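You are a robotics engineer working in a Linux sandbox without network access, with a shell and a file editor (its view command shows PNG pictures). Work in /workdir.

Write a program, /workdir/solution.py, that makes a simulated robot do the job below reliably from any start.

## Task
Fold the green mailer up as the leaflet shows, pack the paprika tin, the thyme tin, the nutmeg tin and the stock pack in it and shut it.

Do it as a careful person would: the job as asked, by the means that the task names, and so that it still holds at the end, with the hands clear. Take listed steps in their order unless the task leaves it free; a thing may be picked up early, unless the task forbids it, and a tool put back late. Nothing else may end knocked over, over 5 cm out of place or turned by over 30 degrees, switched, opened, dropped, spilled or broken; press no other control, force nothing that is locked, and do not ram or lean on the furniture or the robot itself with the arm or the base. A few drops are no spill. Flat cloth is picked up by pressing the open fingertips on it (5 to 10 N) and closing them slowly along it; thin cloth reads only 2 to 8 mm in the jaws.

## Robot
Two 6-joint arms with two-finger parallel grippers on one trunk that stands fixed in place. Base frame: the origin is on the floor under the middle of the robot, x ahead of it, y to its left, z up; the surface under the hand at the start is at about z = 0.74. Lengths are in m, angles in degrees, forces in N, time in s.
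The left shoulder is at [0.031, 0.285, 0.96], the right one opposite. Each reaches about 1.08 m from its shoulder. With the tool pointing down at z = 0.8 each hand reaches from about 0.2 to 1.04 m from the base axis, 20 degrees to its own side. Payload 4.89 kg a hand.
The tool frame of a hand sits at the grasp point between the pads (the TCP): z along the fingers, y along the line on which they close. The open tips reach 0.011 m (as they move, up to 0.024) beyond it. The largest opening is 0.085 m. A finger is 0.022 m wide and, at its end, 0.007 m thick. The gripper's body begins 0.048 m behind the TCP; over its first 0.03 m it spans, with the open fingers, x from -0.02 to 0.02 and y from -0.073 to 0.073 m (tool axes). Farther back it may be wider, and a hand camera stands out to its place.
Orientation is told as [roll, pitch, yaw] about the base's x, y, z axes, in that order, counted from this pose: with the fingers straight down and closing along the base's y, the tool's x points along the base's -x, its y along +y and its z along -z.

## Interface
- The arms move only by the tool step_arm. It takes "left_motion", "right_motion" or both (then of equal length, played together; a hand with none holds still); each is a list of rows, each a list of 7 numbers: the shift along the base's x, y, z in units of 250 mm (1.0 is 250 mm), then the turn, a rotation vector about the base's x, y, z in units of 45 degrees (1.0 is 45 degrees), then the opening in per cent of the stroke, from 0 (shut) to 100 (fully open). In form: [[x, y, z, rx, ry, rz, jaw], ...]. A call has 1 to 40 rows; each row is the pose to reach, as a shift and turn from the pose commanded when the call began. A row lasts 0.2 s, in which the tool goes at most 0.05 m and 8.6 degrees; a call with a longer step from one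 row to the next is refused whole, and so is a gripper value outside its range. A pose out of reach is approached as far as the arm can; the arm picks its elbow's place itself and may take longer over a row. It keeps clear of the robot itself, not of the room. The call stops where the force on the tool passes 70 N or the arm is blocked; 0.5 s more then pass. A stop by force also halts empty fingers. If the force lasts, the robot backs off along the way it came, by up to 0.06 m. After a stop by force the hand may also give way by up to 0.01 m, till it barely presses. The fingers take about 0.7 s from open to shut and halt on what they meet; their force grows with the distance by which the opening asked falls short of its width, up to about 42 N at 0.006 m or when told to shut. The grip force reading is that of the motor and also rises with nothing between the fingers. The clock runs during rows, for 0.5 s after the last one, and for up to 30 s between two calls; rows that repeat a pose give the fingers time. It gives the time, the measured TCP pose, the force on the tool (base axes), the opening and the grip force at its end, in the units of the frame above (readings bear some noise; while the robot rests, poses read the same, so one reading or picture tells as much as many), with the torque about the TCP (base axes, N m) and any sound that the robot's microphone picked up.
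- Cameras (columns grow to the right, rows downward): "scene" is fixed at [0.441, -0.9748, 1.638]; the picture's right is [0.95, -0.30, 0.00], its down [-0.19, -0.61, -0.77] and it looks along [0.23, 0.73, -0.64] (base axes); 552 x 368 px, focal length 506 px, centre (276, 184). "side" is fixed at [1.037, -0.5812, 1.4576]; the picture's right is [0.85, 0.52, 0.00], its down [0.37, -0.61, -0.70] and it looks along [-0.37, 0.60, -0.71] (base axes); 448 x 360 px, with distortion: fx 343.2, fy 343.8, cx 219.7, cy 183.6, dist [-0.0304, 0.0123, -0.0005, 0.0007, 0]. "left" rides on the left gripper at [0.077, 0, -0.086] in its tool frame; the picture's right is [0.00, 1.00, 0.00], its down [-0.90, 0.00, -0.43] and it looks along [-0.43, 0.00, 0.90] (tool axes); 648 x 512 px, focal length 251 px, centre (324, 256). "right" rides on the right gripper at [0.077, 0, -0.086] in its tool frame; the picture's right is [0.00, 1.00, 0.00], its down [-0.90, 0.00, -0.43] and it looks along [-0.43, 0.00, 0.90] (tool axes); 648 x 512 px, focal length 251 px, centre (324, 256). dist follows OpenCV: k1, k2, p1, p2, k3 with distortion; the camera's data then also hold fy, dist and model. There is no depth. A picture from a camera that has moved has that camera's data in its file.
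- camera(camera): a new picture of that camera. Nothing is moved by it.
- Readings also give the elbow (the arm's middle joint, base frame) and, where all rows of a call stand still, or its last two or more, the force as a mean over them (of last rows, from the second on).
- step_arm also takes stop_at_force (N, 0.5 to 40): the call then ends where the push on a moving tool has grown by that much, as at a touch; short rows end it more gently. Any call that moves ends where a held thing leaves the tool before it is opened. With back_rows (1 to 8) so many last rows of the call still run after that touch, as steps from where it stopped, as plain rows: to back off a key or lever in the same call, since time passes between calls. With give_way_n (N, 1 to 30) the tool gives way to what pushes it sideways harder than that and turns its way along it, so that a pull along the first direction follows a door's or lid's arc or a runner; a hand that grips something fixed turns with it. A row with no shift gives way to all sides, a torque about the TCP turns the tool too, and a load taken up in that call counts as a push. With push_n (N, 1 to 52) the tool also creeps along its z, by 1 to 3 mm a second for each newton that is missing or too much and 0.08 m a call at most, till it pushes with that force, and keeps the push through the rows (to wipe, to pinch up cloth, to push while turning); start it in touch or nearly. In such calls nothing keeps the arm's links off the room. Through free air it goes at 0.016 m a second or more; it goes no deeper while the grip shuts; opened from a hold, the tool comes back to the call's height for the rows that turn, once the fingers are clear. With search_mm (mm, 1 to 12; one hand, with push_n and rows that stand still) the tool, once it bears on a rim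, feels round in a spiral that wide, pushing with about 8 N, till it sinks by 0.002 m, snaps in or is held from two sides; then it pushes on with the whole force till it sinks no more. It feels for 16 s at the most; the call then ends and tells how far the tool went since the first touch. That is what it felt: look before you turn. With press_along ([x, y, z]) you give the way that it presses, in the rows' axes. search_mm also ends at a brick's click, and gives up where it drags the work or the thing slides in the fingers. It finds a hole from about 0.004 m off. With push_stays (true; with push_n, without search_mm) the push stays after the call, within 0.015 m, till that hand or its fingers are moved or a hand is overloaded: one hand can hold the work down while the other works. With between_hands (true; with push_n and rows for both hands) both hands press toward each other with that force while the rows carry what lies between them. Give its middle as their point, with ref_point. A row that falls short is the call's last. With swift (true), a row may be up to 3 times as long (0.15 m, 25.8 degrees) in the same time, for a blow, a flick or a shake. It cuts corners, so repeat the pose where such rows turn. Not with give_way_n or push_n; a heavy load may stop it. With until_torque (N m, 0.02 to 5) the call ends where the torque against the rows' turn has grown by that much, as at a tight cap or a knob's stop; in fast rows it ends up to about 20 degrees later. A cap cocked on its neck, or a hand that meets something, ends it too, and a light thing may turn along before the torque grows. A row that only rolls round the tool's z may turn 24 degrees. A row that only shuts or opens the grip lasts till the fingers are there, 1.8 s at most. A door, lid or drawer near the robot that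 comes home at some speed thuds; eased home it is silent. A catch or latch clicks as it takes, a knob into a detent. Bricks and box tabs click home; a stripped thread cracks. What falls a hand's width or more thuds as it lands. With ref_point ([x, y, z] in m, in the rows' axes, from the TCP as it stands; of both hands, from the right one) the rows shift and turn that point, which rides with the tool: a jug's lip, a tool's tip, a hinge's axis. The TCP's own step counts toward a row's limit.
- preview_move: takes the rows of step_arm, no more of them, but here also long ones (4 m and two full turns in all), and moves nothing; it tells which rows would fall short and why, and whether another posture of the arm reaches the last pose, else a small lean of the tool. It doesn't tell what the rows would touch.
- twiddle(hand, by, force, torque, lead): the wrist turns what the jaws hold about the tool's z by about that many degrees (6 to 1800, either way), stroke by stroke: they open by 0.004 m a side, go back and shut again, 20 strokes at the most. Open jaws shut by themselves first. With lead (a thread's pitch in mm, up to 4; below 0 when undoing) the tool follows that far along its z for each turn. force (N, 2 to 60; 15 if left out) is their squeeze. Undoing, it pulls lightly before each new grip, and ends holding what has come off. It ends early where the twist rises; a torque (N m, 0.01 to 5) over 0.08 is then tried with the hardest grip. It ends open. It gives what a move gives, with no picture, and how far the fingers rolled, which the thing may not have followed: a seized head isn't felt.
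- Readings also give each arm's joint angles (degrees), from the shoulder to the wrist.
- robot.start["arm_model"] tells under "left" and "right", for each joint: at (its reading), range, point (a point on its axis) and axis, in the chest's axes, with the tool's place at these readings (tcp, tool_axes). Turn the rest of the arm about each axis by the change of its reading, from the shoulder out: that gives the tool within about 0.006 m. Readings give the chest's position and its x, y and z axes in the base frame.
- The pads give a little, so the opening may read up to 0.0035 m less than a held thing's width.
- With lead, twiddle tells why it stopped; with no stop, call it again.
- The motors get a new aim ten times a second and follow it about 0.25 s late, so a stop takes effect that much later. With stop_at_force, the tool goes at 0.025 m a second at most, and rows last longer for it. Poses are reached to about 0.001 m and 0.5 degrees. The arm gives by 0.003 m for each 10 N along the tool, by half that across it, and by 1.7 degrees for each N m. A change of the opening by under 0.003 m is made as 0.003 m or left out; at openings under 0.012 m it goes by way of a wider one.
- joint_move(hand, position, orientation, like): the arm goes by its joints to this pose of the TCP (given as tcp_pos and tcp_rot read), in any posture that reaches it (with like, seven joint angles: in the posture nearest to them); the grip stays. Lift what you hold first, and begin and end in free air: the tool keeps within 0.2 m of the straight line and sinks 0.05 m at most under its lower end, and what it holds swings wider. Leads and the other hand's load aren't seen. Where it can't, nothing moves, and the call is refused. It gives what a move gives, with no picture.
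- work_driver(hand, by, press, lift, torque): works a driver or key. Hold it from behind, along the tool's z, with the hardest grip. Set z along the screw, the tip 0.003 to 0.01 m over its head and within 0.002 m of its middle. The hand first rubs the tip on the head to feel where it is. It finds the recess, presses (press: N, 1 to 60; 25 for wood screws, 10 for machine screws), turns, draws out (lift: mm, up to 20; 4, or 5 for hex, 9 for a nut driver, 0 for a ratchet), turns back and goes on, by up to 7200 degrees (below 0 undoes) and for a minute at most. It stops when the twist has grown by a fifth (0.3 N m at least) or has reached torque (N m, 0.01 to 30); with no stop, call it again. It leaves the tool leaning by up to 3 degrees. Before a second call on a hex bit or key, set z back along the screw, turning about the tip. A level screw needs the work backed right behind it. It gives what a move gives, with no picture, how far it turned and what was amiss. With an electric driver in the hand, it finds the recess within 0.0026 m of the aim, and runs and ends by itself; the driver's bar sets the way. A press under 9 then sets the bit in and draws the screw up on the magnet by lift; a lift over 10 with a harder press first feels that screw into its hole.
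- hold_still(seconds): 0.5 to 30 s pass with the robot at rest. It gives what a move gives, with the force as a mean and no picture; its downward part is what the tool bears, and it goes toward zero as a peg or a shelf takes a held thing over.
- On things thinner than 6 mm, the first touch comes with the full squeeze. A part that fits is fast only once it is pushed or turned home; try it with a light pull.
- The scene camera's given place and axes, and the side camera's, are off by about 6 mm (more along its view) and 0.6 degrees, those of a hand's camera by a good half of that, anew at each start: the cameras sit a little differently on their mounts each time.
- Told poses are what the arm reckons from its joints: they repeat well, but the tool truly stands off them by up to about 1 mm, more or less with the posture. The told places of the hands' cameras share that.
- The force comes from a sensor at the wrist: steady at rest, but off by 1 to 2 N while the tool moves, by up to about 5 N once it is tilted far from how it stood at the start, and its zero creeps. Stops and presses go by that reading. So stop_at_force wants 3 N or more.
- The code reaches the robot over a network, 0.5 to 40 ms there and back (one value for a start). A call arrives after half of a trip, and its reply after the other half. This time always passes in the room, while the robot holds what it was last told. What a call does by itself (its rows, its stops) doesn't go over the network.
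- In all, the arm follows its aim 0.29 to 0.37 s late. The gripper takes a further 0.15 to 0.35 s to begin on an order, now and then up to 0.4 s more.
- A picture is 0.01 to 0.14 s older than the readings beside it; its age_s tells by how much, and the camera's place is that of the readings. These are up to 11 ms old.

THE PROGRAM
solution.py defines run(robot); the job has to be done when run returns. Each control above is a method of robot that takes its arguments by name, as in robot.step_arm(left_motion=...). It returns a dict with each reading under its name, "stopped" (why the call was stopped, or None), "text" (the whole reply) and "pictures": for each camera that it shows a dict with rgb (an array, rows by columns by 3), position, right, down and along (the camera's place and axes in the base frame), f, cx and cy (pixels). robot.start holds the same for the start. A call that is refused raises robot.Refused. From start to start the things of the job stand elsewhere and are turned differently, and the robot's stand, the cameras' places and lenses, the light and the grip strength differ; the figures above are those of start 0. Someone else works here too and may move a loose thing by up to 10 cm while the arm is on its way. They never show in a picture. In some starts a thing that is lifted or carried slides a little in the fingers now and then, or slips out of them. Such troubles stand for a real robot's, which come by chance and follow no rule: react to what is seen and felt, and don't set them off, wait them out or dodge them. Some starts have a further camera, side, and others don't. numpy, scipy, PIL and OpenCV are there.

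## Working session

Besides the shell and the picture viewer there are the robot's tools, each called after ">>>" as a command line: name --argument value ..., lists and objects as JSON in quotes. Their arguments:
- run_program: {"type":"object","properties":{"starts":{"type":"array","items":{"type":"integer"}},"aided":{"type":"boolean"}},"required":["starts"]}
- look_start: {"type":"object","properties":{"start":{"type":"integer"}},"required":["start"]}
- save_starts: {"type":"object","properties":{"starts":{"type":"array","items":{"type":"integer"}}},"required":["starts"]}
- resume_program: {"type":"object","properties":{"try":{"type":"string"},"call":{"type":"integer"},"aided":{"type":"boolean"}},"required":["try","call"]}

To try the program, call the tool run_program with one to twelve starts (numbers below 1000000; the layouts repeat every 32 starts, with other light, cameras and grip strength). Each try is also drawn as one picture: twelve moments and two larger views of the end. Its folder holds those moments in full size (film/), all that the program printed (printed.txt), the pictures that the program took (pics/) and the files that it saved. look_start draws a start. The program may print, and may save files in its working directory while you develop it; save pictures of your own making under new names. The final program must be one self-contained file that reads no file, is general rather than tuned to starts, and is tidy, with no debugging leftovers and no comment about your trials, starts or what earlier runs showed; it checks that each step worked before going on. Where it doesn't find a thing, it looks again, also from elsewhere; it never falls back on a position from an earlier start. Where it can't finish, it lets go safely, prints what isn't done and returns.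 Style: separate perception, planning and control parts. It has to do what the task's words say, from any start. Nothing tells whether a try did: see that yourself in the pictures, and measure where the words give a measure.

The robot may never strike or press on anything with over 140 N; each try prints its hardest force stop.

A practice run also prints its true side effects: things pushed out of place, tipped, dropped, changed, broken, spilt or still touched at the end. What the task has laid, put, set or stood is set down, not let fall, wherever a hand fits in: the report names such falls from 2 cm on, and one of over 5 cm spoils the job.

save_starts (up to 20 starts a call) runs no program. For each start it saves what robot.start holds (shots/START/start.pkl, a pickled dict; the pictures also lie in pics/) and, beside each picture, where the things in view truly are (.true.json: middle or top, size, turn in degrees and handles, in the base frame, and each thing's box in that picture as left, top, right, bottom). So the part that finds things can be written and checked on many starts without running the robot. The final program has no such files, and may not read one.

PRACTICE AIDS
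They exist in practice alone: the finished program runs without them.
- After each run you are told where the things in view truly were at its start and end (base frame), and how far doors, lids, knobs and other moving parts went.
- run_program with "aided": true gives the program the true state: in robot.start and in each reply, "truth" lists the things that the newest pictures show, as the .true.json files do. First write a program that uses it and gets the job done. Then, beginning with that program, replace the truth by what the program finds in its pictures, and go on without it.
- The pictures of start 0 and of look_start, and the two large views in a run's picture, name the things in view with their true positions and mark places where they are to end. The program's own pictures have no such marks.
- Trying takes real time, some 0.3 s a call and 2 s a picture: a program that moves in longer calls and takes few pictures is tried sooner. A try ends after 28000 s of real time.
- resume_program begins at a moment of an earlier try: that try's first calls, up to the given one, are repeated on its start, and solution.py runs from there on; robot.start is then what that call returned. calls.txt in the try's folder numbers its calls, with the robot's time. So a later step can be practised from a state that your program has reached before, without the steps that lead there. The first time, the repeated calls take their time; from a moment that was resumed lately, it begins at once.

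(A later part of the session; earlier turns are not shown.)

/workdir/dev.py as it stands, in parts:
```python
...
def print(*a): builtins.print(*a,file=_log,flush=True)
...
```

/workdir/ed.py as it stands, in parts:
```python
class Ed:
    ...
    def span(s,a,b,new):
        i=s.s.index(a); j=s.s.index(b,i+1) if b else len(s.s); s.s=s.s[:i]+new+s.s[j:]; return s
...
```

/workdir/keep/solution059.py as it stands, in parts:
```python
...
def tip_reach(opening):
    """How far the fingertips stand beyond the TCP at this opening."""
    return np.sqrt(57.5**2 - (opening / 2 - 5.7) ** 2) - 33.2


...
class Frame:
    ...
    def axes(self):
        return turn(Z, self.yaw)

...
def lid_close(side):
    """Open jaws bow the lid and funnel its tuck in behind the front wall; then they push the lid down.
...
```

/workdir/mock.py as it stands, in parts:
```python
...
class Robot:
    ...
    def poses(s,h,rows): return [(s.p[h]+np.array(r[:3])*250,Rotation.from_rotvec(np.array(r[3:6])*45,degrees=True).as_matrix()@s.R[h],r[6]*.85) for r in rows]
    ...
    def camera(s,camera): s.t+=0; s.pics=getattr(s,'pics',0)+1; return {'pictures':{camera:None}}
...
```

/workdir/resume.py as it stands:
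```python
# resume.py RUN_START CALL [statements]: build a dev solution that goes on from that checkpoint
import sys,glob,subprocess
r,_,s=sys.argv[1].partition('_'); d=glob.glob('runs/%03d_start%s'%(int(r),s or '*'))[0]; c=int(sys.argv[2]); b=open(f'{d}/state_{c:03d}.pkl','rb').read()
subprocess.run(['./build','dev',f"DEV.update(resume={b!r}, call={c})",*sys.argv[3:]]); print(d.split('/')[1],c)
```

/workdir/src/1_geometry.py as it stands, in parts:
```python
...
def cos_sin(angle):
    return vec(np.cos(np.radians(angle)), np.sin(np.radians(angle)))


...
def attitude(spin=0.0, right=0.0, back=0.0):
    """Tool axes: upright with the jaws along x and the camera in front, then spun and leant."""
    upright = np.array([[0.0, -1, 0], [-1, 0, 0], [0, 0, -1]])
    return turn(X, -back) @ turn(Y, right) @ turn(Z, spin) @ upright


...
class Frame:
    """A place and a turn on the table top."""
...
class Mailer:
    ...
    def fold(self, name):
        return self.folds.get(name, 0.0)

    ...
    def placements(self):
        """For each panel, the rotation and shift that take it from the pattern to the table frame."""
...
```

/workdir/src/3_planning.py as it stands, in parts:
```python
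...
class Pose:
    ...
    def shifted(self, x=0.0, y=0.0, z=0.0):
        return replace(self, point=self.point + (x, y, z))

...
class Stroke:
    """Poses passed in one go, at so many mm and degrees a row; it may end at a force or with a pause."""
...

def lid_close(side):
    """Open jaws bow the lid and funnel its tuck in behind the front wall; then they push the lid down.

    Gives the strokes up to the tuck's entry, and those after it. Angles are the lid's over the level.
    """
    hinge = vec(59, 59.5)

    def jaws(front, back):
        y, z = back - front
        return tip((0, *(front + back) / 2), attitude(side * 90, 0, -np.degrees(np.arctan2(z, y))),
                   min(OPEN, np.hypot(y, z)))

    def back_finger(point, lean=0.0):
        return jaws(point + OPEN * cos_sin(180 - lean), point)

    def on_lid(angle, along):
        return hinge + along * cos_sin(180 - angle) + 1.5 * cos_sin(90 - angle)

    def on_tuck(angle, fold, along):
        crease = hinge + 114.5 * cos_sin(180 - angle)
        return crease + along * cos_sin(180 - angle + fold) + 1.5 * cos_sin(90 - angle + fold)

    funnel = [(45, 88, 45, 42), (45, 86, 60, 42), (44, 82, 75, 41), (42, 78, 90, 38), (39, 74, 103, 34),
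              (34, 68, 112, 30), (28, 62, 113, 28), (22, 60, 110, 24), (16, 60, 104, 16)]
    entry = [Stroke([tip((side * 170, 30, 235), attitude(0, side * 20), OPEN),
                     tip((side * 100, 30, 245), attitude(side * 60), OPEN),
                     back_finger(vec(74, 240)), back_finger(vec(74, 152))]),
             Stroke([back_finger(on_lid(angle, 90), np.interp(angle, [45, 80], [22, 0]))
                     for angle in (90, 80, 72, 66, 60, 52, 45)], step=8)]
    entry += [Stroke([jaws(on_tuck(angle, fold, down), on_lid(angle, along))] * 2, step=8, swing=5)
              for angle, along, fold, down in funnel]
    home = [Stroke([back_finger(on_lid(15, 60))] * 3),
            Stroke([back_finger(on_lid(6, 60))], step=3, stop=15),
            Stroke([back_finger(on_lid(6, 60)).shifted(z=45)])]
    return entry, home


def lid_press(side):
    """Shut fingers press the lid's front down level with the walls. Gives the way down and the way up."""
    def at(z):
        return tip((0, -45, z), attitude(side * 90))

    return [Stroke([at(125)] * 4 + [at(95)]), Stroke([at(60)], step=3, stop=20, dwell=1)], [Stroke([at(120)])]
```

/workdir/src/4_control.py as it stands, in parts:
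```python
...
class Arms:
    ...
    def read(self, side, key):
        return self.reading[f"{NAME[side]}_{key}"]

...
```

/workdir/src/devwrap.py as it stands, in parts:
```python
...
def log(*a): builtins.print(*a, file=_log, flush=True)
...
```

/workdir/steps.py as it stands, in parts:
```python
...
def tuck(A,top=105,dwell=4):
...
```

View /tmp/m343.png

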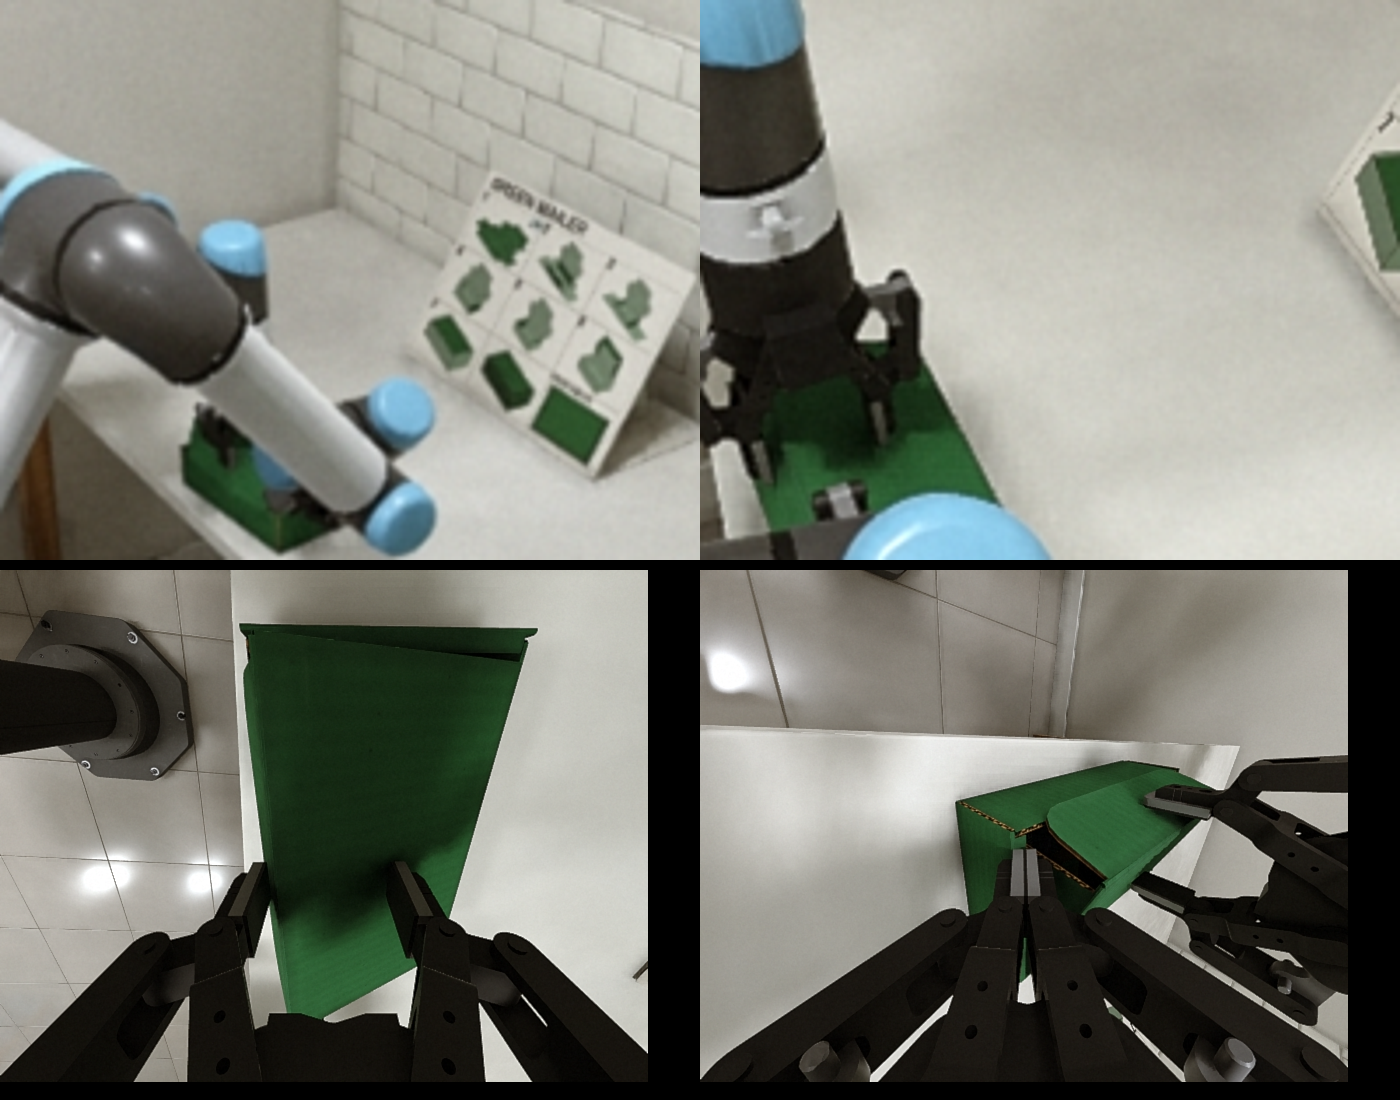

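```bash
cd /workdir; cat > solution.py <<'EOF'
def run(robot):
    s = robot.start
    r = robot.camera(camera='right'); t = r['truth']; t = t['things'] if isinstance(t, dict) else t
    open('log.txt', 'w').write(str([s['stopped']] + [s[k] for k in ('left_tcp_pos','left_tcp_rot','left_force','left_width','left_gripper_force')] + [(x['name'][13:], x.get('now')) for x in t if x['name'][13:] in ('lid', 'tuck flap', 'front wall', 'back wall')]) + '\n')
EOF
```

```text
(no output)
```

>>> resume_program --try "059_start343" --call 437 --aided true

```text
start 343: the program ran to its end; ended at 822 s after 1 calls; force stops 0; side effects: spice box lid is still touched; spice box flap is still touched; spice box right side is still touched; spice box right roll is still touched; picture: runs/062_start343/film.png
truly, at the start (base frame, m): green mailer middle [0.738, 0.135, 0.741], turned -69.0 degrees; paprika tin middle [0.63, 0.438, 0.75], turned 107.0 degrees; green mailer inside top [0.741, 0.136, 0.743], turned -69.0 degrees; thyme tin middle [0.596, 0.348, 0.75], turned -169.0 degrees; nutmeg tin middle [0.784, -0.256, 0.75], turned 37.0 degrees; stock pack middle [0.843, -0.163, 0.749], turned -139.0 degrees; green mailer left front ear middle [0.612, 0.221, 0.741], turned to -0.0 degrees (shut 90.0, open 0.0); green mailer right front ear middle [0.702, -0.014, 0.741], turned to -0.0 degrees (shut 90.0, open 0.0); green mailer left inner wall middle [0.667, 0.318, 0.741], turned to 0.0 degrees (shut 90.0, open 0.0); green mailer left wall top middle [0.679, 0.288, 0.741], turned to 0.0 degrees (shut 90.0, open 0.0); green mailer left outer wall middle [0.69, 0.258, 0.741], turned to -0.0 degrees (shut 90.0, open 0.0); green mailer front wall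 middle [0.656, 0.103, 0.741], turned to 0.0 degrees (shut 90.0, open 0.0); green mailer right wall top middle [0.797, -0.019, 0.741], turned to 0.0 degrees (shut 90.0, open 0.0); green mailer right inner wall middle [0.808, -0.049, 0.741], turned to 0.0 degrees (shut 90.0, open 0.0); green mailer right outer wall middle [0.785, 0.011, 0.741], turned to -0.0 degrees (shut 90.0, open 0.0); green mailer left back ear middle [0.773, 0.283, 0.741], turned to 0.0 degrees (shut 90.0, open 0.0)
truly, at the end (base frame, m): green mailer middle [0.648, -0.013, 0.741], turned -85.0 degrees; paprika tin middle [0.667, 0.045, 0.753], turned 115.0 degrees; green mailer inside top [0.652, -0.013, 0.743], turned -85.0 degrees; thyme tin middle [0.638, -0.071, 0.753], turned -165.0 degrees; nutmeg tin middle [0.63, -0.002, 0.753], turned 42.0 degrees; stock pack middle [0.683, -0.032, 0.752], turned -84.0 degrees; green mailer tuck flap middle [0.605, -0.017, 0.844], turned to 105.0 degrees (shut 90.0, open 0.0); green mailer right lid wing middle [0.656, -0.104, 0.817], turned to 92.1 degrees (shut 90.0, open 0.0); green mailer lid middle [0.661, -0.012, 0.834], turned to 53.0 degrees (shut 90.0, open 0.0); green mailer right wall top middle [0.658, -0.113, 0.8], turned to 85.3 degrees (shut 90.0, open 0.0); green mailer right front ear middle [0.625, -0.116, 0.769], turned to 89.5 degrees (shut 90.0, open 0.0); green mailer right outer wall middle [0.658, -0.116, 0.771], turned to 89.5 degrees (shut 90.0, open 0.0); green mailer right inner wall middle [0.658, -0.109, 0.772], turned to 93.9 degrees (shut 90.0, open 0.0); green mailer front wall middle [0.589, -0.019, 0.77], turned to 89.5 degrees (shut 90.0, open 0.0); green mailer left lid wing middle [0.638, 0.077, 0.817], turned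 to 94.0 degrees (shut 90.0, open 0.0); green mailer left wall top middle [0.639, 0.087, 0.799], turned to 93.8 degrees (shut 90.0, open 0.0)
truly, parts that move: green mailer left front ear turns from 90 (shut) to 0 (open) degrees: -0 at the start, -0 to -0 on the way, -0 at the end; green mailer right front ear turns from 90 (shut) to 0 (open) degrees: -0 at the start, -0 to 89.5 on the way, 89.5 at the end; green mailer left inner wall turns from 90 (shut) to 0 (open) degrees: 0 at the start, 0 to 85.5 on the way, 85.5 at the end; green mailer left wall top turns from 90 (shut) to 0 (open) degrees: 0 at the start, 0 to 93.8 on the way, 93.8 at the end; green mailer left outer wall turns from 90 (shut) to 0 (open) degrees: -0 at the start, -0 to 89.5 on the way, 89.5 at the end; green mailer front wall turns from 90 (shut) to 0 (open) degrees: 0 at the start, 0 to 89.5 on the way, 89.5 at the end; green mailer right wall top turns from 90 (shut) to 0 (open) degrees: 0 at the start, 0 to 85.3 on the way, 85.3 at the end; green mailer right inner wall turns from 90 (shut) to 0 (open) degrees: 0 at the start, 0 to 94 on the way, 93.9 at the end
```

>>> resume_program --try "059_start343" --call 438 --aided true

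```text
start 343: the program ran to its end; ended at 825 s after 1 calls; force stops 0; side effects: spice box lid is still touched; spice box flap is still touched; spice box right side is still touched; spice box right roll is still touched; picture: runs/063_start343/film.png
truly, at the start (base frame, m): green mailer middle [0.738, 0.135, 0.741], turned -69.0 degrees; paprika tin middle [0.63, 0.438, 0.75], turned 107.0 degrees; green mailer inside top [0.741, 0.136, 0.743], turned -69.0 degrees; thyme tin middle [0.596, 0.348, 0.75], turned -169.0 degrees; nutmeg tin middle [0.784, -0.256, 0.75], turned 37.0 degrees; stock pack middle [0.843, -0.163, 0.749], turned -139.0 degrees; green mailer left front ear middle [0.612, 0.221, 0.741], turned to -0.0 degrees (shut 90.0, open 0.0); green mailer right front ear middle [0.702, -0.014, 0.741], turned to -0.0 degrees (shut 90.0, open 0.0); green mailer left inner wall middle [0.667, 0.318, 0.741], turned to 0.0 degrees (shut 90.0, open 0.0); green mailer left wall top middle [0.679, 0.288, 0.741], turned to 0.0 degrees (shut 90.0, open 0.0); green mailer left outer wall middle [0.69, 0.258, 0.741], turned to -0.0 degrees (shut 90.0, open 0.0); green mailer front wall middle [0.656, 0.103, 0.741], turned to 0.0 degrees (shut 90.0, open 0.0); green mailer right wall top middle [0.797, -0.019, 0.741], turned to 0.0 degrees (shut 90.0, open 0.0); green mailer right inner wall middle [0.808, -0.049, 0.741], turned to 0.0 degrees (shut 90.0, open 0.0); green mailer right outer wall middle [0.785, 0.011, 0.741], turned to -0.0 degrees (shut 90.0, open 0.0); green mailer left back ear middle [0.773, 0.283, 0.741], turned to 0.0 degrees (shut 90.0, open 0.0)
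truly, at the end (base frame, m): green mailer middle [0.648, -0.013, 0.741], turned -85.0 degrees; green mailer inside top [0.652, -0.013, 0.743], turned -85.0 degrees; thyme tin middle [0.638, -0.071, 0.753], turned -165.0 degrees; nutmeg tin middle [0.63, -0.002, 0.753], turned 42.0 degrees; stock pack middle [0.683, -0.032, 0.752], turned -84.0 degrees; green mailer tuck flap middle [0.602, -0.017, 0.833], turned to 105.6 degrees (shut 90.0, open 0.0); green mailer lid middle [0.658, -0.012, 0.829], turned to 59.1 degrees (shut 90.0, open 0.0); green mailer right lid wing middle [0.655, -0.104, 0.811], turned to 92.1 degrees (shut 90.0, open 0.0); green mailer right wall top middle [0.658, -0.113, 0.8], turned to 85.3 degrees (shut 90.0, open 0.0); green mailer right front ear middle [0.625, -0.116, 0.769], turned to 89.5 degrees (shut 90.0, open 0.0); green mailer right outer wall middle [0.658, -0.116, 0.771], turned to 89.5 degrees (shut 90.0, open 0.0); green mailer front wall middle [0.589, -0.019, 0.77], turned to 89.5 degrees (shut 90.0, open 0.0); green mailer left lid wing middle [0.637, 0.077, 0.811], turned to 94.0 degrees (shut 90.0, open 0.0); green mailer back wall middle [0.707, -0.007, 0.771], turned to 90.1 degrees (shut 90.0, open 0.0); green mailer left wall top middle [0.639, 0.087, 0.799], turned to 93.7 degrees (shut 90.0, open 0.0); green mailer left inner wall middle [0.639, 0.083, 0.771], turned to 85.5 degrees (shut 90.0, open 0.0)
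truly, parts that move: green mailer left front ear turns from 90 (shut) to 0 (open) degrees: -0 at the start, -0 to -0 on the way, -0 at the end; green mailer right front ear turns from 90 (shut) to 0 (open) degrees: -0 at the start, -0 to 89.5 on the way, 89.5 at the end; green mailer left inner wall turns from 90 (shut) to 0 (open) degrees: 0 at the start, 0 to 85.5 on the way, 85.5 at the end; green mailer left wall top turns from 90 (shut) to 0 (open) degrees: 0 at the start, 0 to 93.8 on the way, 93.7 at the end; green mailer left outer wall turns from 90 (shut) to 0 (open) degrees: -0 at the start, -0 to -0 on the way, -0 at the end; green mailer front wall turns from 90 (shut) to 0 (open) degrees: 0 at the start, 0 to 89.5 on the way, 89.5 at the end; green mailer right wall top turns from 90 (shut) to 0 (open) degrees: 0 at the start, 0 to 85.3 on the way, 85.3 at the end; green mailer right inner wall turns from 90 (shut) to 0 (open) degrees: 0 at the start, 0 to 0 on the way, 0 at the end
```

```bash
cd /workdir; cat runs/06[23]_start343/log.txt
```

```text
[None, [0.6248, -0.0162, 0.8601], [5.5, 0.0, -84.6], [-3.6, 0.4, 6.7], 0.0492, 3.3, ('tuck flap', 105.0), ('lid', 53.0), ('front wall', 89.5)]
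[None, [0.6245, -0.0163, 0.8506], [5.1, 0.1, -84.6], [-5.3, 0.0, 7.0], 0.0532, 5.0, ('tuck flap', 105.4), ('lid', 59.1), ('front wall', 89.5), ('back wall', 90.2)]
```

```bash
cd /workdir; ./build; cmp solution.py keep/solution059.py && echo restored
python3 - <<'EOF'
import solution as S, numpy as np
e,h=S.lid_close(-1)
for s in e[2:]+h:
    p=s.poses[-1]; t=p.point+p.axes[:,2]*S.tip_reach(p.opening); d=p.axes[:,1]*np.sign(p.axes[1,1])
    print('tip',t.round(1),'w %.1f'%p.opening,'lean %.1f'%np.degrees(np.arctan2(d[2],d[1])),'F',(t-d*p.opening/2)[1:].round(1),'B',(t+d*p.opening/2)[1:].round(1))
EOF
# tuck tip clearance in the logged dev runs
grep -h "shut_lid" runs/049_start*/log.txt | grep -E "l\(-?[0-9]+,-2[0-9],(9|8|7)[0-9]\)" | awk '{print $4,$6,$7,$8}' | head -60
```

```text
restored
tip [  0.  -33.1 132.4] w 64.7 lean -17.2 F [-64. 142.] B [ -2.2 122.8]
tip [  0.  -31.8 126.2] w 62.9 lean -8.8 F [-62.9 131. ] B [ -0.8 121.4]
tip [  0.  -29.1 118.4] w 60.4 lean -1.6 F [-59.3 119.2] B [  1.1 117.5]
tip [  0.  -25.3 110.8] w 54.8 lean 4.1 F [-52.6 108.9] B [  2.  112.8]
tip [  0.  -21.9 104.4] w 49.0 lean 6.5 F [-46.2 101.7] B [  2.4 107.2]
tip [  0.  -20.1  96.6] w 47.3 lean 5.2 F [-43.6  94.5] B [ 3.5 98.8]
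tip [  0.  -20.5  87.7] w 51.2 lean 5.0 F [-46.   85.5] B [ 5.  89.9]
tip [  0.  -22.8  80.9] w 53.7 lean 5.2 F [-49.5  78.5] B [ 3.9 83.4]
tip [  0.  -25.7  76.3] w 54.9 lean 2.5 F [-53.1  75.1] B [ 1.7 77.5]
tip [  0.  -41.1  76.5] w 85.0 lean 0.0 F [-83.6  76.5] B [ 1.4 76.5]
tip [  0.  -43.   67.3] w 85.0 lean 0.0 F [-85.5  67.3] B [-0.5 67.3]
tip [  0.  -43.  112.3] w 85.0 lean 0.0 F [-85.5 112.3] B [ -0.5 112.3]
l(-0,-21,98)F(-1,-3,4)w48 L=53 T=109 
l(0,-21,92)F(-0,-4,8)w54 L=57  
l(0,-23,84)F(1,-3,7)w54 L=64  
l(0,-26,79)F(-1,-3,7)w54 L=70 T=102 
l(0,-20,99)F(0,-4,6)w48 L=53 T=108 
l(-0,-21,90)F(0,-4,7)w52 L=59  
l(-0,-23,83)F(-1,-4,6)w55 L=65 T=105 
l(0,-26,78)F(-1,-2,6)w54 L=72 T=101 
l(0,-20,91)F(-1,-3,7)w50 L=57 T=113 
l(0,-23,84)F(-1,-3,6)w55 L=64 T=107 
l(0,-26,80)F(-0,-2,7)w55 L=69 T=102 
l(0,-21,92)F(1,-4,8)w52 L=57  
l(-0,-22,83)F(1,2,4)w54 L=62 T=111 
l(0,-25,79)F(-1,-1,6)w57 L=69 T=103 
l(0,-21,92)F(-0,-4,8)w53 L=58  
l(-0,-22,84)F(0,1,4)w56 L=62  
l(0,-25,80)F(0,3,3)w58 L=68 T=103 
l(-0,-21,98)F(-3,-3,5)w48 L=55 T=106 
l(-0,-21,91)F(-1,-4,9)w53 L=59  
l(-0,-23,84)F(-2,-3,8)w53 L=66  
l(0,-25,79)F(-2,-0,6)w55 L=70 T=101 
l(0,-21,91)F(0,-4,8)w53 L=58  
l(1,-23,83)F(-0,-4,8)w53 L=65  
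l(0,-26,78)F(-1,-1,5)w54 L=71 T=101 
l(0,-20,91)F(0,-4,8)w54 L=56  
l(0,-22,85)F(-0,-3,8)w54 L=63  
l(0,-26,80)F(-0,-3,8)w54 L=70 T=102 
l(0,-21,99)F(0,-4,6)w49 L=53 T=107 
l(0,-22,89)F(1,-3,3)w52 L=59  
l(0,-24,84)F(3,-3,7)w53 L=64  
l(1,-25,79)F(-1,-2,8)w48 L=70 T=114 
l(1,-22,92)F(-0,-5,7)w54 L=58  
l(1,-24,85)F(-1,-4,7)w54 L=64  
l(1,-26,80)F(-1,-4,7)w54 L=70 T=102 
l(0,-21,98)F(-2,-3,7)w48 L=53 T=110 
l(1,-21,91)F(-2,-4,7)w53 L=58  
l(1,-23,85)F(-1,-4,8)w54 L=64  
l(-0,-26,78)F(-2,-2,4)w57 L=71 T=102 
l(0,-21,99)F(0,-4,6)w49 L=53 T=105 
l(0,-22,91)F(-0,-4,8)w53 L=58  
l(0,-24,83)F(-1,-4,7)w53 L=66  
l(0,-26,78)F(-0,-1,4)w56 L=72 T=101 
```

```bash
cd /workdir; python3 - <<'EOF'
from ed import Ed
with Ed(3) as e:
    e.span('def lid_close(side):', 'def lid_press(side):', '''def lid_close(side):
    """Open jaws bow the lid and funnel its tuck in behind the front wall; then they push the lid down.

    Gives the strokes up to the tuck's entry, and those after it. Angles are the lid's over the level.
    The opening stays the same while the tuck passes the wall, as the jaws do not keep time with the arm.
    The hand leaves straight up, since a lid whose tuck has missed springs back between the fingers.
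    """
    hinge = vec(59, 59.5)

    def jaws(back, lean=0.0, opening=OPEN):
        return tip((0, *back - opening / 2 * cos_sin(lean)), attitude(side * 90, 0, -lean), opening)

    def on_lid(angle, along):
        return hinge + along * cos_sin(180 - angle) + 1.5 * cos_sin(90 - angle)

    def astride(angle, fold, down, opening):
        """One fingertip lies on the lid, and the other so far down the tuck."""
        crease = hinge + 114.5 * cos_sin(180 - angle)
        front = crease + down * cos_sin(180 - angle + fold) + 1.5 * cos_sin(90 - angle + fold)
        depth = (on_lid(angle, 0) - front) @ cos_sin(90 - angle)
        lean = np.degrees(np.arcsin(depth / opening)) - angle
        return jaws(front + opening * cos_sin(lean), lean, opening)

    funnel = [(45, 45, 42, 66), (45, 60, 42, 62), (44, 75, 41, 58), (42, 90, 38, 54), (39, 103, 34, 49),
              (34, 116, 31, 45)]
    passage = [(28, 120, 29, 45), (22, 118, 25, 45), (17, 112, 20, 45)]
    entry = [Stroke([tip((side * 170, 30, 235), attitude(0, side * 20), OPEN),
                     tip((side * 100, 30, 245), attitude(side * 60), OPEN), jaws(vec(74, 240)), jaws(vec(74, 152))]),
             Stroke([jaws(on_lid(angle, 90), np.interp(angle, [45, 80], [-22, 0]))
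                     for angle in (90, 80, 72, 66, 60, 52, 45)], step=8),
             *(Stroke([astride(*stage)] * 3, step=8, swing=5) for stage in funnel),
             *(Stroke([astride(*stage)], step=3, swing=5) for stage in passage),
             Stroke([jaws(on_lid(16, 66), np.interp(opening, [45, OPEN], [10, 0]), opening)
                     for opening in np.linspace(45, OPEN, 9)[1:]])]
    down = jaws(on_lid(6, 62))
    return entry, [Stroke([down], step=3, stop=15), Stroke([down.shifted(z=135)])]


''')
EOF
cat ed.py; ./build; grep -n "def lid_press" -B4 -A3 solution.py; python3 - <<'EOF'
import solution as S, numpy as np
e,h=S.lid_close(-1)
for s in e[1:]+h:
    p=s.poses[-1]; t=p.point+p.axes[:,2]*S.tip_reach(p.opening); d=p.axes[:,1]*np.sign(p.axes[1,1])
    print('tip',t.round(1),'w %.1f'%p.opening,'lean %.1f'%np.degrees(np.arctan2(d[2],d[1])),'F',(t-d*p.opening/2)[1:].round(1),'B',(t+d*p.opening/2)[1:].round(1))
EOF
```

```text
class Ed:
    def __init__(s,n): import glob; s.f=glob.glob(f'/workdir/src/{n}*')[0]; s.s=open(s.f).read()
    def rep(s,a,b,n=1):
        assert s.s.count(a)==n,(s.s.count(a),a); s.s=s.s.replace(a,b); return s
    def span(s,a,b,new):
        i=s.s.index(a); j=s.s.index(b,i+1) if b else len(s.s); s.s=s.s[:i]+new+s.s[j:]; return s
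    def __enter__(s): return s
    def __exit__(s,t,*a):
        if t is None: open(s.f,'w').write(s.s)
1148-    down = jaws(on_lid(6, 62))
1149-    return entry, [Stroke([down], step=3, stop=15), Stroke([down.shifted(z=135)])]
1150-
1151-
1152:def lid_press(side):
1153-    """Shut fingers press the lid's front down level with the walls. Gives the way down and the way up."""
1154-    def at(z):
1155-        return tip((0, -45, z), attitude(side * 90))
tip [  0.  -43.  140.1] w 85.0 lean -22.0 F [-82.4 156. ] B [ -3.6 124.2]
tip [  0.  -32.5 131.9] w 66.0 lean -17.8 F [-64. 142.] B [ -1.1 121.8]
tip [  0.  -32.2 126.6] w 62.0 lean -8.2 F [-62.9 131. ] B [ -1.6 122.2]
tip [  0.  -30.3 119.5] w 58.0 lean 0.6 F [-59.3 119.2] B [ -1.3 119.8]
tip [  0.  -25.7 111.2] w 54.0 lean 5.0 F [-52.6 108.9] B [  1.2 113.6]
tip [  0.  -21.9 104.4] w 49.0 lean 6.5 F [-46.2 101.7] B [  2.4 107.2]
tip [  0.  -19.4  96.1] w 45.0 lean 7.8 F [-41.7  93. ] B [ 2.9 99.2]
tip [  0.  -20.4  87.9] w 45.0 lean 9.5 F [-42.6  84.2] B [ 1.8 91.6]
tip [  0.  -23.9  81.5] w 45.0 lean 10.7 F [-46.   77.4] B [-1.8 85.7]
tip [  0.  -28.1  76.9] w 45.0 lean 10.3 F [-50.2  72.9] B [-6.  80.9]
tip [  0.  -46.5  79.1] w 85.0 lean 0.0 F [-89.   79.1] B [-4.  79.1]
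tip [  0.  -45.   67.5] w 85.0 lean 0.0 F [-87.5  67.5] B [-2.5 67.5]
tip [  0.  -45.  202.5] w 85.0 lean 0.0 F [-87.5 202.5] B [ -2.5 202.5]
```

```bash
cd /workdir; python3 - <<'EOF'
s=open('src/devwrap.py').read()
s=s.replace("    log(s)\n_call","""        if m.fold('lid') > 48:
            ro, sh = replace(m, frame=Frame()).placements()['tuck']; t = ro @ (0, 284, 0) + sh
            s += ' TIP in%.1f z%.0f (L%.0f T%.0f)' % (t[1] + 59 + (t[2] - 1.5) * np.radians(90 - m.fold('front wall')) - 3, t[2], m.fold('lid'), m.fold('tuck'))
    log(s)
_call""",1)
open('src/devwrap.py','w').write(s)
EOF
python3 resume.py 59_343 425
```

```text
059_start343 425
```

>>> resume_program --try "059_start343" --call 425 --aided true

```text
start 343: the program ran to its end; ended at 856 s after 30 calls; force stops 0; side effects: none; picture: runs/064_start343/film.png
truly, at the start (base frame, m): green mailer middle [0.738, 0.135, 0.741], turned -69.0 degrees; paprika tin middle [0.63, 0.438, 0.75], turned 107.0 degrees; green mailer inside top [0.741, 0.136, 0.743], turned -69.0 degrees; thyme tin middle [0.596, 0.348, 0.75], turned -169.0 degrees; nutmeg tin middle [0.784, -0.256, 0.75], turned 37.0 degrees; stock pack middle [0.843, -0.163, 0.749], turned -139.0 degrees; green mailer left front ear middle [0.612, 0.221, 0.741], turned to -0.0 degrees (shut 90.0, open 0.0); green mailer right front ear middle [0.702, -0.014, 0.741], turned to -0.0 degrees (shut 90.0, open 0.0); green mailer left inner wall middle [0.667, 0.318, 0.741], turned to 0.0 degrees (shut 90.0, open 0.0); green mailer left wall top middle [0.679, 0.288, 0.741], turned to 0.0 degrees (shut 90.0, open 0.0); green mailer left outer wall middle [0.69, 0.258, 0.741], turned to -0.0 degrees (shut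 90.0, open 0.0); green mailer front wall middle [0.656, 0.103, 0.741], turned to 0.0 degrees (shut 90.0, open 0.0); green mailer right wall top middle [0.797, -0.019, 0.741], turned to 0.0 degrees (shut 90.0, open 0.0); green mailer right inner wall middle [0.808, -0.049, 0.741], turned to 0.0 degrees (shut 90.0, open 0.0); green mailer right outer wall middle [0.785, 0.011, 0.741], turned to -0.0 degrees (shut 90.0, open 0.0); green mailer left back ear middle [0.773, 0.283, 0.741], turned to 0.0 degrees (shut 90.0, open 0.0)
truly, at the end (base frame, m): green mailer middle [0.648, -0.013, 0.741], turned -84.0 degrees; paprika tin middle [0.667, 0.045, 0.753], turned 115.0 degrees; green mailer inside top [0.652, -0.013, 0.743], turned -84.0 degrees; nutmeg tin middle [0.63, -0.002, 0.753], turned 42.0 degrees; stock pack middle [0.683, -0.032, 0.752], turned -84.0 degrees; green mailer right wall top middle [0.658, -0.113, 0.8], turned to 85.4 degrees (shut 90.0, open 0.0); green mailer left wall top middle [0.638, 0.087, 0.799], turned to 93.7 degrees (shut 90.0, open 0.0); green mailer right outer wall middle [0.658, -0.116, 0.771], turned to 89.5 degrees (shut 90.0, open 0.0); green mailer left outer wall middle [0.638, 0.09, 0.771], turned to 89.5 degrees (shut 90.0, open 0.0); green mailer right lid wing middle [0.656, -0.104, 0.778], turned to 92.0 degrees (shut 90.0, open 0.0); green mailer right inner wall middle [0.657, -0.109, 0.772], turned to 93.8 degrees (shut 90.0, open 0.0); green mailer left lid wing middle [0.638, 0.077, 0.778], turned to 94.0 degrees (shut 90.0, open 0.0); green mailer left inner wall middle [0.639, 0.083, 0.771], turned to 85.5 degrees (shut 90.0, open 0.0); green mailer lid middle [0.648, -0.013, 0.799], turned to 88.9 degrees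 (shut 90.0, open 0.0); green mailer tuck flap middle [0.592, -0.019, 0.774], turned to 90.7 degrees (shut 90.0, open 0.0); green mailer front wall middle [0.589, -0.019, 0.77], turned to 89.1 degrees (shut 90.0, open 0.0)
truly, parts that move: green mailer left front ear turns from 90 (shut) to 0 (open) degrees: -0 at the start, -0 to -0 on the way, -0 at the end; green mailer right front ear turns from 90 (shut) to 0 (open) degrees: -0 at the start, -0 to -0 on the way, -0 at the end; green mailer left inner wall turns from 90 (shut) to 0 (open) degrees: 0 at the start, 0 to 85.5 on the way, 85.5 at the end; green mailer left wall top turns from 90 (shut) to 0 (open) degrees: 0 at the start, 0 to 93.8 on the way, 93.7 at the end; green mailer left outer wall turns from 90 (shut) to 0 (open) degrees: -0 at the start, -0 to 89.5 on the way, 89.5 at the end; green mailer front wall turns from 90 (shut) to 0 (open) degrees: 0 at the start, 0 to 89.5 on the way, 89.1 at the end; green mailer right wall top turns from 90 (shut) to 0 (open) degrees: 0 at the start, 0 to 85.4 on the way, 85.4 at the end; green mailer right inner wall turns from 90 (shut) to 0 (open) degrees: 0 at the start, 0 to 94 on the way, 93.8 at the end
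all done
```

```bash
cd /workdir; cat $(ls -d runs/* | tail -1)/log.txt
```

```text
=== 9 shut the lid #426 t800 wall 1
#427 holding t802 r(97,-40,73)F(1,2,0)w0 M(-1,-0,-0.0) FW=90 BW=90 T=59 LOW=90 LWT=94 LIW=86 LW=94 ROW=90 RWT=85 RIW=94 RW=92
#428 holding t804 r(97,-39,64)F(1,2,1)w0 M(-1,-0,-0.0)
#429 press t804 r(97,-39,63)F(0,-1,13)w0 M(-1,-0,-0.0)
#430 shut_lid t809 l(-0,31,153)F(1,-0,0)w85 M(-1,-0,0.1)
#431 shut_lid t812 l(-0,-43,142)F(-1,2,4)w85 M(-1,-0,0.1) L=42
#432 shut_lid t813 l(-0,-33,134)F(0,2,3)w67 M(-1,-0,0.1)
#433 shut_lid t816 l(-0,-33,128)F(1,2,2)w62 M(-1,-0,0.1)
#434 shut_lid t819 l(-0,-31,120)F(-0,1,3)w59 M(-1,-0,0.1) T=75
#435 shut_lid t820 l(-0,-26,112)F(2,-1,4)w54 M(-1,-0,0.1) L=45 T=90
#436 shut_lid t822 l(-0,-23,105)F(2,-3,4)w50 M(-1,-0,0.1) L=50 T=99 TIP in-0.7 z86 (L50 T99)
#437 shut_lid t823 l(-0,-20,99)F(1,-4,6)w46 M(-1,-0,0.1) L=53 T=111 TIP in8.7 z77 (L53 T111)
#438 shut_lid t824 l(-0,-21,92)F(-0,-5,8)w47 M(-1,-0,0.1) L=58 TIP in9.7 z68 (L58 T113)
#439 shut_lid t826 l(0,-24,84)F(-1,-3,6)w47 M(-1,-0,0.1) L=64 TIP in7.8 z56 (L64 T111)
#440 shut_lid t827 l(0,-28,79)F(3,0,6)w47 M(-1,-0,0.1) L=69 T=107 TIP in4.3 z47 (L69 T107)
#441 shut_lid t829 l(-0,-45,81)F(-0,4,3)w85 M(-1,-0,0.5) T=102 TIP in-0.0 z45 (L70 T102)
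#443 shut_lid t832 r(209,-40,151)F(1,2,-1)w85 M(-1,-0,-0.2) TIP in0.0 z42 (L71 T102)
#444 shut_lid t834 l(0,-45,69)F(-1,-1,5)w85 M(-1,-0,-0.2) L=80 T=98 TIP in0.0 z24 (L80 T98)
#445 shut_lid t836 l(-0,-44,203)F(1,1,0)w85 M(-1,-0,-0.0) TIP in0.0 z24 (L80 T98)
LOOK #448 ag 0.88 at(14,648,5.3) err(0.7,-0.1,-0.1) L=80/80 T=94/98 LIW=92/86
#449 press_lid t846 l(0,-45,95)F(1,-1,1)w0 M(-1,0,-0.0) TIP in0.0 z24 (L80 T98)
#450 press_lid t850 l(0,-45,61)F(1,-1,3)w0 M(-1,0,0.3) L=89 T=91 TIP in0.1 z7 (L89 T91)
#452 press_lid t852 l(0,-45,119)F(0,-0,0)w0 M(-1,0,0.3) TIP in0.1 z7 (L89 T91)
LOOK #455 ag 0.90 at(13,650,5.4) err(0.0,1.5,-0.3) L=92/89 T=90/91 LIW=92/86
END #455 t856 wall 101
```

```bash
cd /workdir
python3 resume.py 59_343 425 "DEV.update(then='f=job.mailer.frame; job.mailer=replace(job.mailer, frame=Frame(f.x, f.y-3, f.yaw))')"
```

```text
059_start343 425
```

>>> resume_program --try "059_start343" --call 425 --aided true

```text
start 343: the program ran to its end; ended at 855 s after 30 calls; force stops 0; side effects: none; picture: runs/065_start343/film.png
truly, at the start (base frame, m): green mailer middle [0.738, 0.135, 0.741], turned -69.0 degrees; paprika tin middle [0.63, 0.438, 0.75], turned 107.0 degrees; green mailer inside top [0.741, 0.136, 0.743], turned -69.0 degrees; thyme tin middle [0.596, 0.348, 0.75], turned -169.0 degrees; nutmeg tin middle [0.784, -0.256, 0.75], turned 37.0 degrees; stock pack middle [0.843, -0.163, 0.749], turned -139.0 degrees; green mailer left front ear middle [0.612, 0.221, 0.741], turned to -0.0 degrees (shut 90.0, open 0.0); green mailer right front ear middle [0.702, -0.014, 0.741], turned to -0.0 degrees (shut 90.0, open 0.0); green mailer left inner wall middle [0.667, 0.318, 0.741], turned to 0.0 degrees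 (shut 90.0, open 0.0); green mailer left wall top middle [0.679, 0.288, 0.741], turned to 0.0 degrees (shut 90.0, open 0.0); green mailer left outer wall middle [0.69, 0.258, 0.741], turned to -0.0 degrees (shut 90.0, open 0.0); green mailer front wall middle [0.656, 0.103, 0.741], turned to 0.0 degrees (shut 90.0, open 0.0); green mailer right wall top middle [0.797, -0.019, 0.741], turned to 0.0 degrees (shut 90.0, open 0.0); green mailer right inner wall middle [0.808, -0.049, 0.741], turned to 0.0 degrees (shut 90.0, open 0.0); green mailer right outer wall middle [0.785, 0.011, 0.741], turned to -0.0 degrees (shut 90.0, open 0.0); green mailer left back ear middle [0.773, 0.283, 0.741], turned to 0.0 degrees (shut 90.0, open 0.0)
truly, at the end (base frame, m): green mailer middle [0.648, -0.013, 0.741], turned -84.0 degrees; paprika tin middle [0.667, 0.045, 0.753], turned 116.0 degrees; green mailer inside top [0.652, -0.013, 0.743], turned -84.0 degrees; nutmeg tin middle [0.63, -0.002, 0.753], turned 42.0 degrees; stock pack middle [0.683, -0.031, 0.752], turned -84.0 degrees; green mailer right wall top middle [0.658, -0.113, 0.8], turned to 85.3 degrees (shut 90.0, open 0.0); green mailer left wall top middle [0.639, 0.087, 0.799], turned to 93.7 degrees (shut 90.0, open 0.0); green mailer right outer wall middle [0.658, -0.116, 0.771], turned to 89.5 degrees (shut 90.0, open 0.0); green mailer left outer wall middle [0.638, 0.09, 0.771], turned to 89.5 degrees (shut 90.0, open 0.0); green mailer right lid wing middle [0.658, -0.104, 0.778], turned to 92.1 degrees (shut 90.0, open 0.0); green mailer right inner wall middle [0.658, -0.109, 0.772], turned to 93.9 degrees (shut 90.0, open 0.0); green mailer left lid wing middle [0.64, 0.077, 0.778], turned to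 94.0 degrees (shut 90.0, open 0.0); green mailer left inner wall middle [0.639, 0.083, 0.771], turned to 85.5 degrees (shut 90.0, open 0.0); green mailer lid middle [0.65, -0.013, 0.799], turned to 90.3 degrees (shut 90.0, open 0.0); green mailer tuck flap middle [0.593, -0.018, 0.773], turned to 89.2 degrees (shut 90.0, open 0.0); green mailer front wall middle [0.589, -0.019, 0.77], turned to 89.4 degrees (shut 90.0, open 0.0)
truly, parts that move: green mailer left front ear turns from 90 (shut) to 0 (open) degrees: -0 at the start, -0 to -0 on the way, -0 at the end; green mailer right front ear turns from 90 (shut) to 0 (open) degrees: -0 at the start, -0 to -0 on the way, -0 at the end; green mailer left inner wall turns from 90 (shut) to 0 (open) degrees: 0 at the start, 0 to 85.5 on the way, 85.5 at the end; green mailer left wall top turns from 90 (shut) to 0 (open) degrees: 0 at the start, 0 to 93.8 on the way, 93.7 at the end; green mailer left outer wall turns from 90 (shut) to 0 (open) degrees: -0 at the start, -0 to 89.5 on the way, 89.5 at the end; green mailer front wall turns from 90 (shut) to 0 (open) degrees: 0 at the start, 0 to 89.5 on the way, 89.4 at the end; green mailer right wall top turns from 90 (shut) to 0 (open) degrees: 0 at the start, 0 to 85.3 on the way, 85.3 at the end; green mailer right inner wall turns from 90 (shut) to 0 (open) degrees: 0 at the start, 0 to 94 on the way, 93.9 at the end
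all done
```

```bash
cd /workdir; tail -n +10 $(ls -d runs/* | tail -1)/log.txt; python3 resume.py 59_343 425 "DEV.update(then='f=job.mailer.frame; job.mailer=replace(job.mailer, frame=Frame(f.x, f.y-7, f.yaw))')"
```

```text
#435 shut_lid t820 l(-0,-26,112)F(-0,-0,3)w55 M(-0,3,0.5) L=48 T=84
#436 shut_lid t821 l(0,-23,107)F(-1,-3,4)w50 M(-0,3,0.5) T=95 TIP in-3.6 z89 (L49 T95)
#437 shut_lid t823 l(0,-20,99)F(0,-4,7)w44 M(-0,3,0.5) L=56 T=106 TIP in4.5 z74 (L56 T106)
#438 shut_lid t824 l(0,-22,90)F(1,-6,8)w44 M(-0,3,0.5) L=63 TIP in5.6 z61 (L63 T107)
#439 shut_lid t825 l(0,-25,83)F(-2,-6,7)w44 M(-0,3,0.5) L=69 TIP in3.6 z50 (L69 T105)
#440 shut_lid t827 l(1,-28,78)F(1,-0,6)w44 M(-0,3,0.5) L=73 T=100 TIP in-0.0 z42 (L73 T100)
#441 shut_lid t829 l(-0,-45,80)F(1,1,2)w85 M(-0,3,0.5) TIP in-0.0 z39 (L74 T100)
#443 shut_lid t832 r(208,-40,150)F(1,2,-1)w85 M(-0,3,0.6) TIP in-0.0 z39 (L74 T100)
#444 shut_lid t833 l(0,-44,68)F(0,-0,4)w85 M(-0,3,0.6) L=82 T=96 TIP in0.0 z22 (L82 T96)
#445 shut_lid t836 l(-0,-45,202)F(0,1,1)w85 M(-0,3,0.5) TIP in0.0 z22 (L82 T96)
LOOK #448 ag 0.87 at(13,649,5.5) err(0.5,1.0,-0.0) L=81/82 T=92/96 LIW=92/86
#449 press_lid t846 l(0,-45,95)F(0,-0,1)w0 M(-1,-1,0.3) TIP in0.0 z22 (L82 T96)
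#450 press_lid t849 l(1,-45,60)F(1,-0,2)w0 M(-1,-1,0.3) L=90 T=89 TIP in0.1 z6 (L90 T89)
#452 press_lid t852 l(1,-45,119)F(1,0,1)w0 M(-1,-1,0.3) TIP in0.1 z6 (L90 T89)
LOOK #455 ag 0.91 at(13,650,5.4) err(0.3,1.5,-0.1) L=92/90 T=83/89 LIW=92/86
END #455 t855 wall 95
059_start343 425
```

>>> resume_program --try "059_start343" --call 425 --aided true

```text
start 343: the program ran to its end; ended at 900 s after 54 calls; force stops 0; side effects: none; picture: runs/066_start343/film.png
truly, at the start (base frame, m): green mailer middle [0.738, 0.135, 0.741], turned -69.0 degrees; paprika tin middle [0.63, 0.438, 0.75], turned 107.0 degrees; green mailer inside top [0.741, 0.136, 0.743], turned -69.0 degrees; thyme tin middle [0.596, 0.348, 0.75], turned -169.0 degrees; nutmeg tin middle [0.784, -0.256, 0.75], turned 37.0 degrees; stock pack middle [0.843, -0.163, 0.749], turned -139.0 degrees; green mailer left front ear middle [0.612, 0.221, 0.741], turned to -0.0 degrees (shut 90.0, open 0.0); green mailer right front ear middle [0.702, -0.014, 0.741], turned to -0.0 degrees (shut 90.0, open 0.0); green mailer left inner wall middle [0.667, 0.318, 0.741], turned to 0.0 degrees (shut 90.0, open 0.0); green mailer left wall top middle [0.679, 0.288, 0.741], turned to 0.0 degrees (shut 90.0, open 0.0); green mailer left outer wall middle [0.69, 0.258, 0.741], turned to -0.0 degrees (shut 90.0, open 0.0); green mailer front wall middle [0.656, 0.103, 0.741], turned to 0.0 degrees (shut 90.0, open 0.0); green mailer right wall top middle [0.797, -0.019, 0.741], turned to 0.0 degrees (shut 90.0, open 0.0); green mailer right inner wall middle [0.808, -0.049, 0.741], turned to 0.0 degrees (shut 90.0, open 0.0); green mailer right outer wall middle [0.785, 0.011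, 0.741], turned to -0.0 degrees (shut 90.0, open 0.0); green mailer left back ear middle [0.773, 0.283, 0.741], turned to 0.0 degrees (shut 90.0, open 0.0)
truly, at the end (base frame, m): green mailer middle [0.647, -0.013, 0.741], turned -85.0 degrees; paprika tin middle [0.666, 0.044, 0.753], turned 115.0 degrees; green mailer inside top [0.651, -0.013, 0.743], turned -85.0 degrees; nutmeg tin middle [0.63, -0.002, 0.753], turned 42.0 degrees; stock pack middle [0.682, -0.032, 0.752], turned -84.0 degrees; green mailer right wall top middle [0.657, -0.113, 0.8], turned to 90.2 degrees (shut 90.0, open 0.0); green mailer left wall top middle [0.638, 0.086, 0.799], turned to 93.7 degrees (shut 90.0, open 0.0); green mailer right outer wall middle [0.657, -0.116, 0.771], turned to 89.5 degrees (shut 90.0, open 0.0); green mailer left outer wall middle [0.638, 0.09, 0.771], turned to 89.5 degrees (shut 90.0, open 0.0); green mailer right lid wing middle [0.656, -0.104, 0.778], turned to 92.1 degrees (shut 90.0, open 0.0); green mailer left lid wing middle [0.639, 0.077, 0.778], turned to 94.0 degrees (shut 90.0, open 0.0); green mailer left inner wall middle [0.638, 0.083, 0.771], turned to 85.6 degrees (shut 90.0, open 0.0); green mailer lid middle [0.648, -0.013, 0.8], turned to 89.4 degrees (shut 90.0, open 0.0); green mailer tuck flap middle [0.592, -0.019, 0.774], turned to 90.1 degrees (shut 90.0, open 0.0); green mailer front wall middle [0.588, -0.019, 0.77], turned to 89.2 degrees (shut 90.0, open 0.0); green mailer back wall middle [0.706, -0.008, 0.771], turned to 90.5 degrees (shut 90.0, open 0.0)
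truly, parts that move: green mailer left front ear turns from 90 (shut) to 0 (open) degrees: -0 at the start, -0 to -0 on the way, -0 at the end; green mailer right front ear turns from 90 (shut) to 0 (open) degrees: -0 at the start, -0 to -0 on the way, -0 at the end; green mailer left inner wall turns from 90 (shut) to 0 (open) degrees: 0 at the start, 0 to 85.6 on the way, 85.6 at the end; green mailer left wall top turns from 90 (shut) to 0 (open) degrees: 0 at the start, 0 to 93.8 on the way, 93.7 at the end; green mailer left outer wall turns from 90 (shut) to 0 (open) degrees: -0 at the start, -0 to 89.5 on the way, 89.5 at the end; green mailer front wall turns from 90 (shut) to 0 (open) degrees: 0 at the start, 0 to 89.5 on the way, 89.2 at the end; green mailer right wall top turns from 90 (shut) to 0 (open) degrees: 0 at the start, 0 to 90.2 on the way, 90.2 at the end; green mailer right inner wall turns from 90 (shut) to 0 (open) degrees: 0 at the start, 0 to 94 on the way, 89.1 at the end
all done
```

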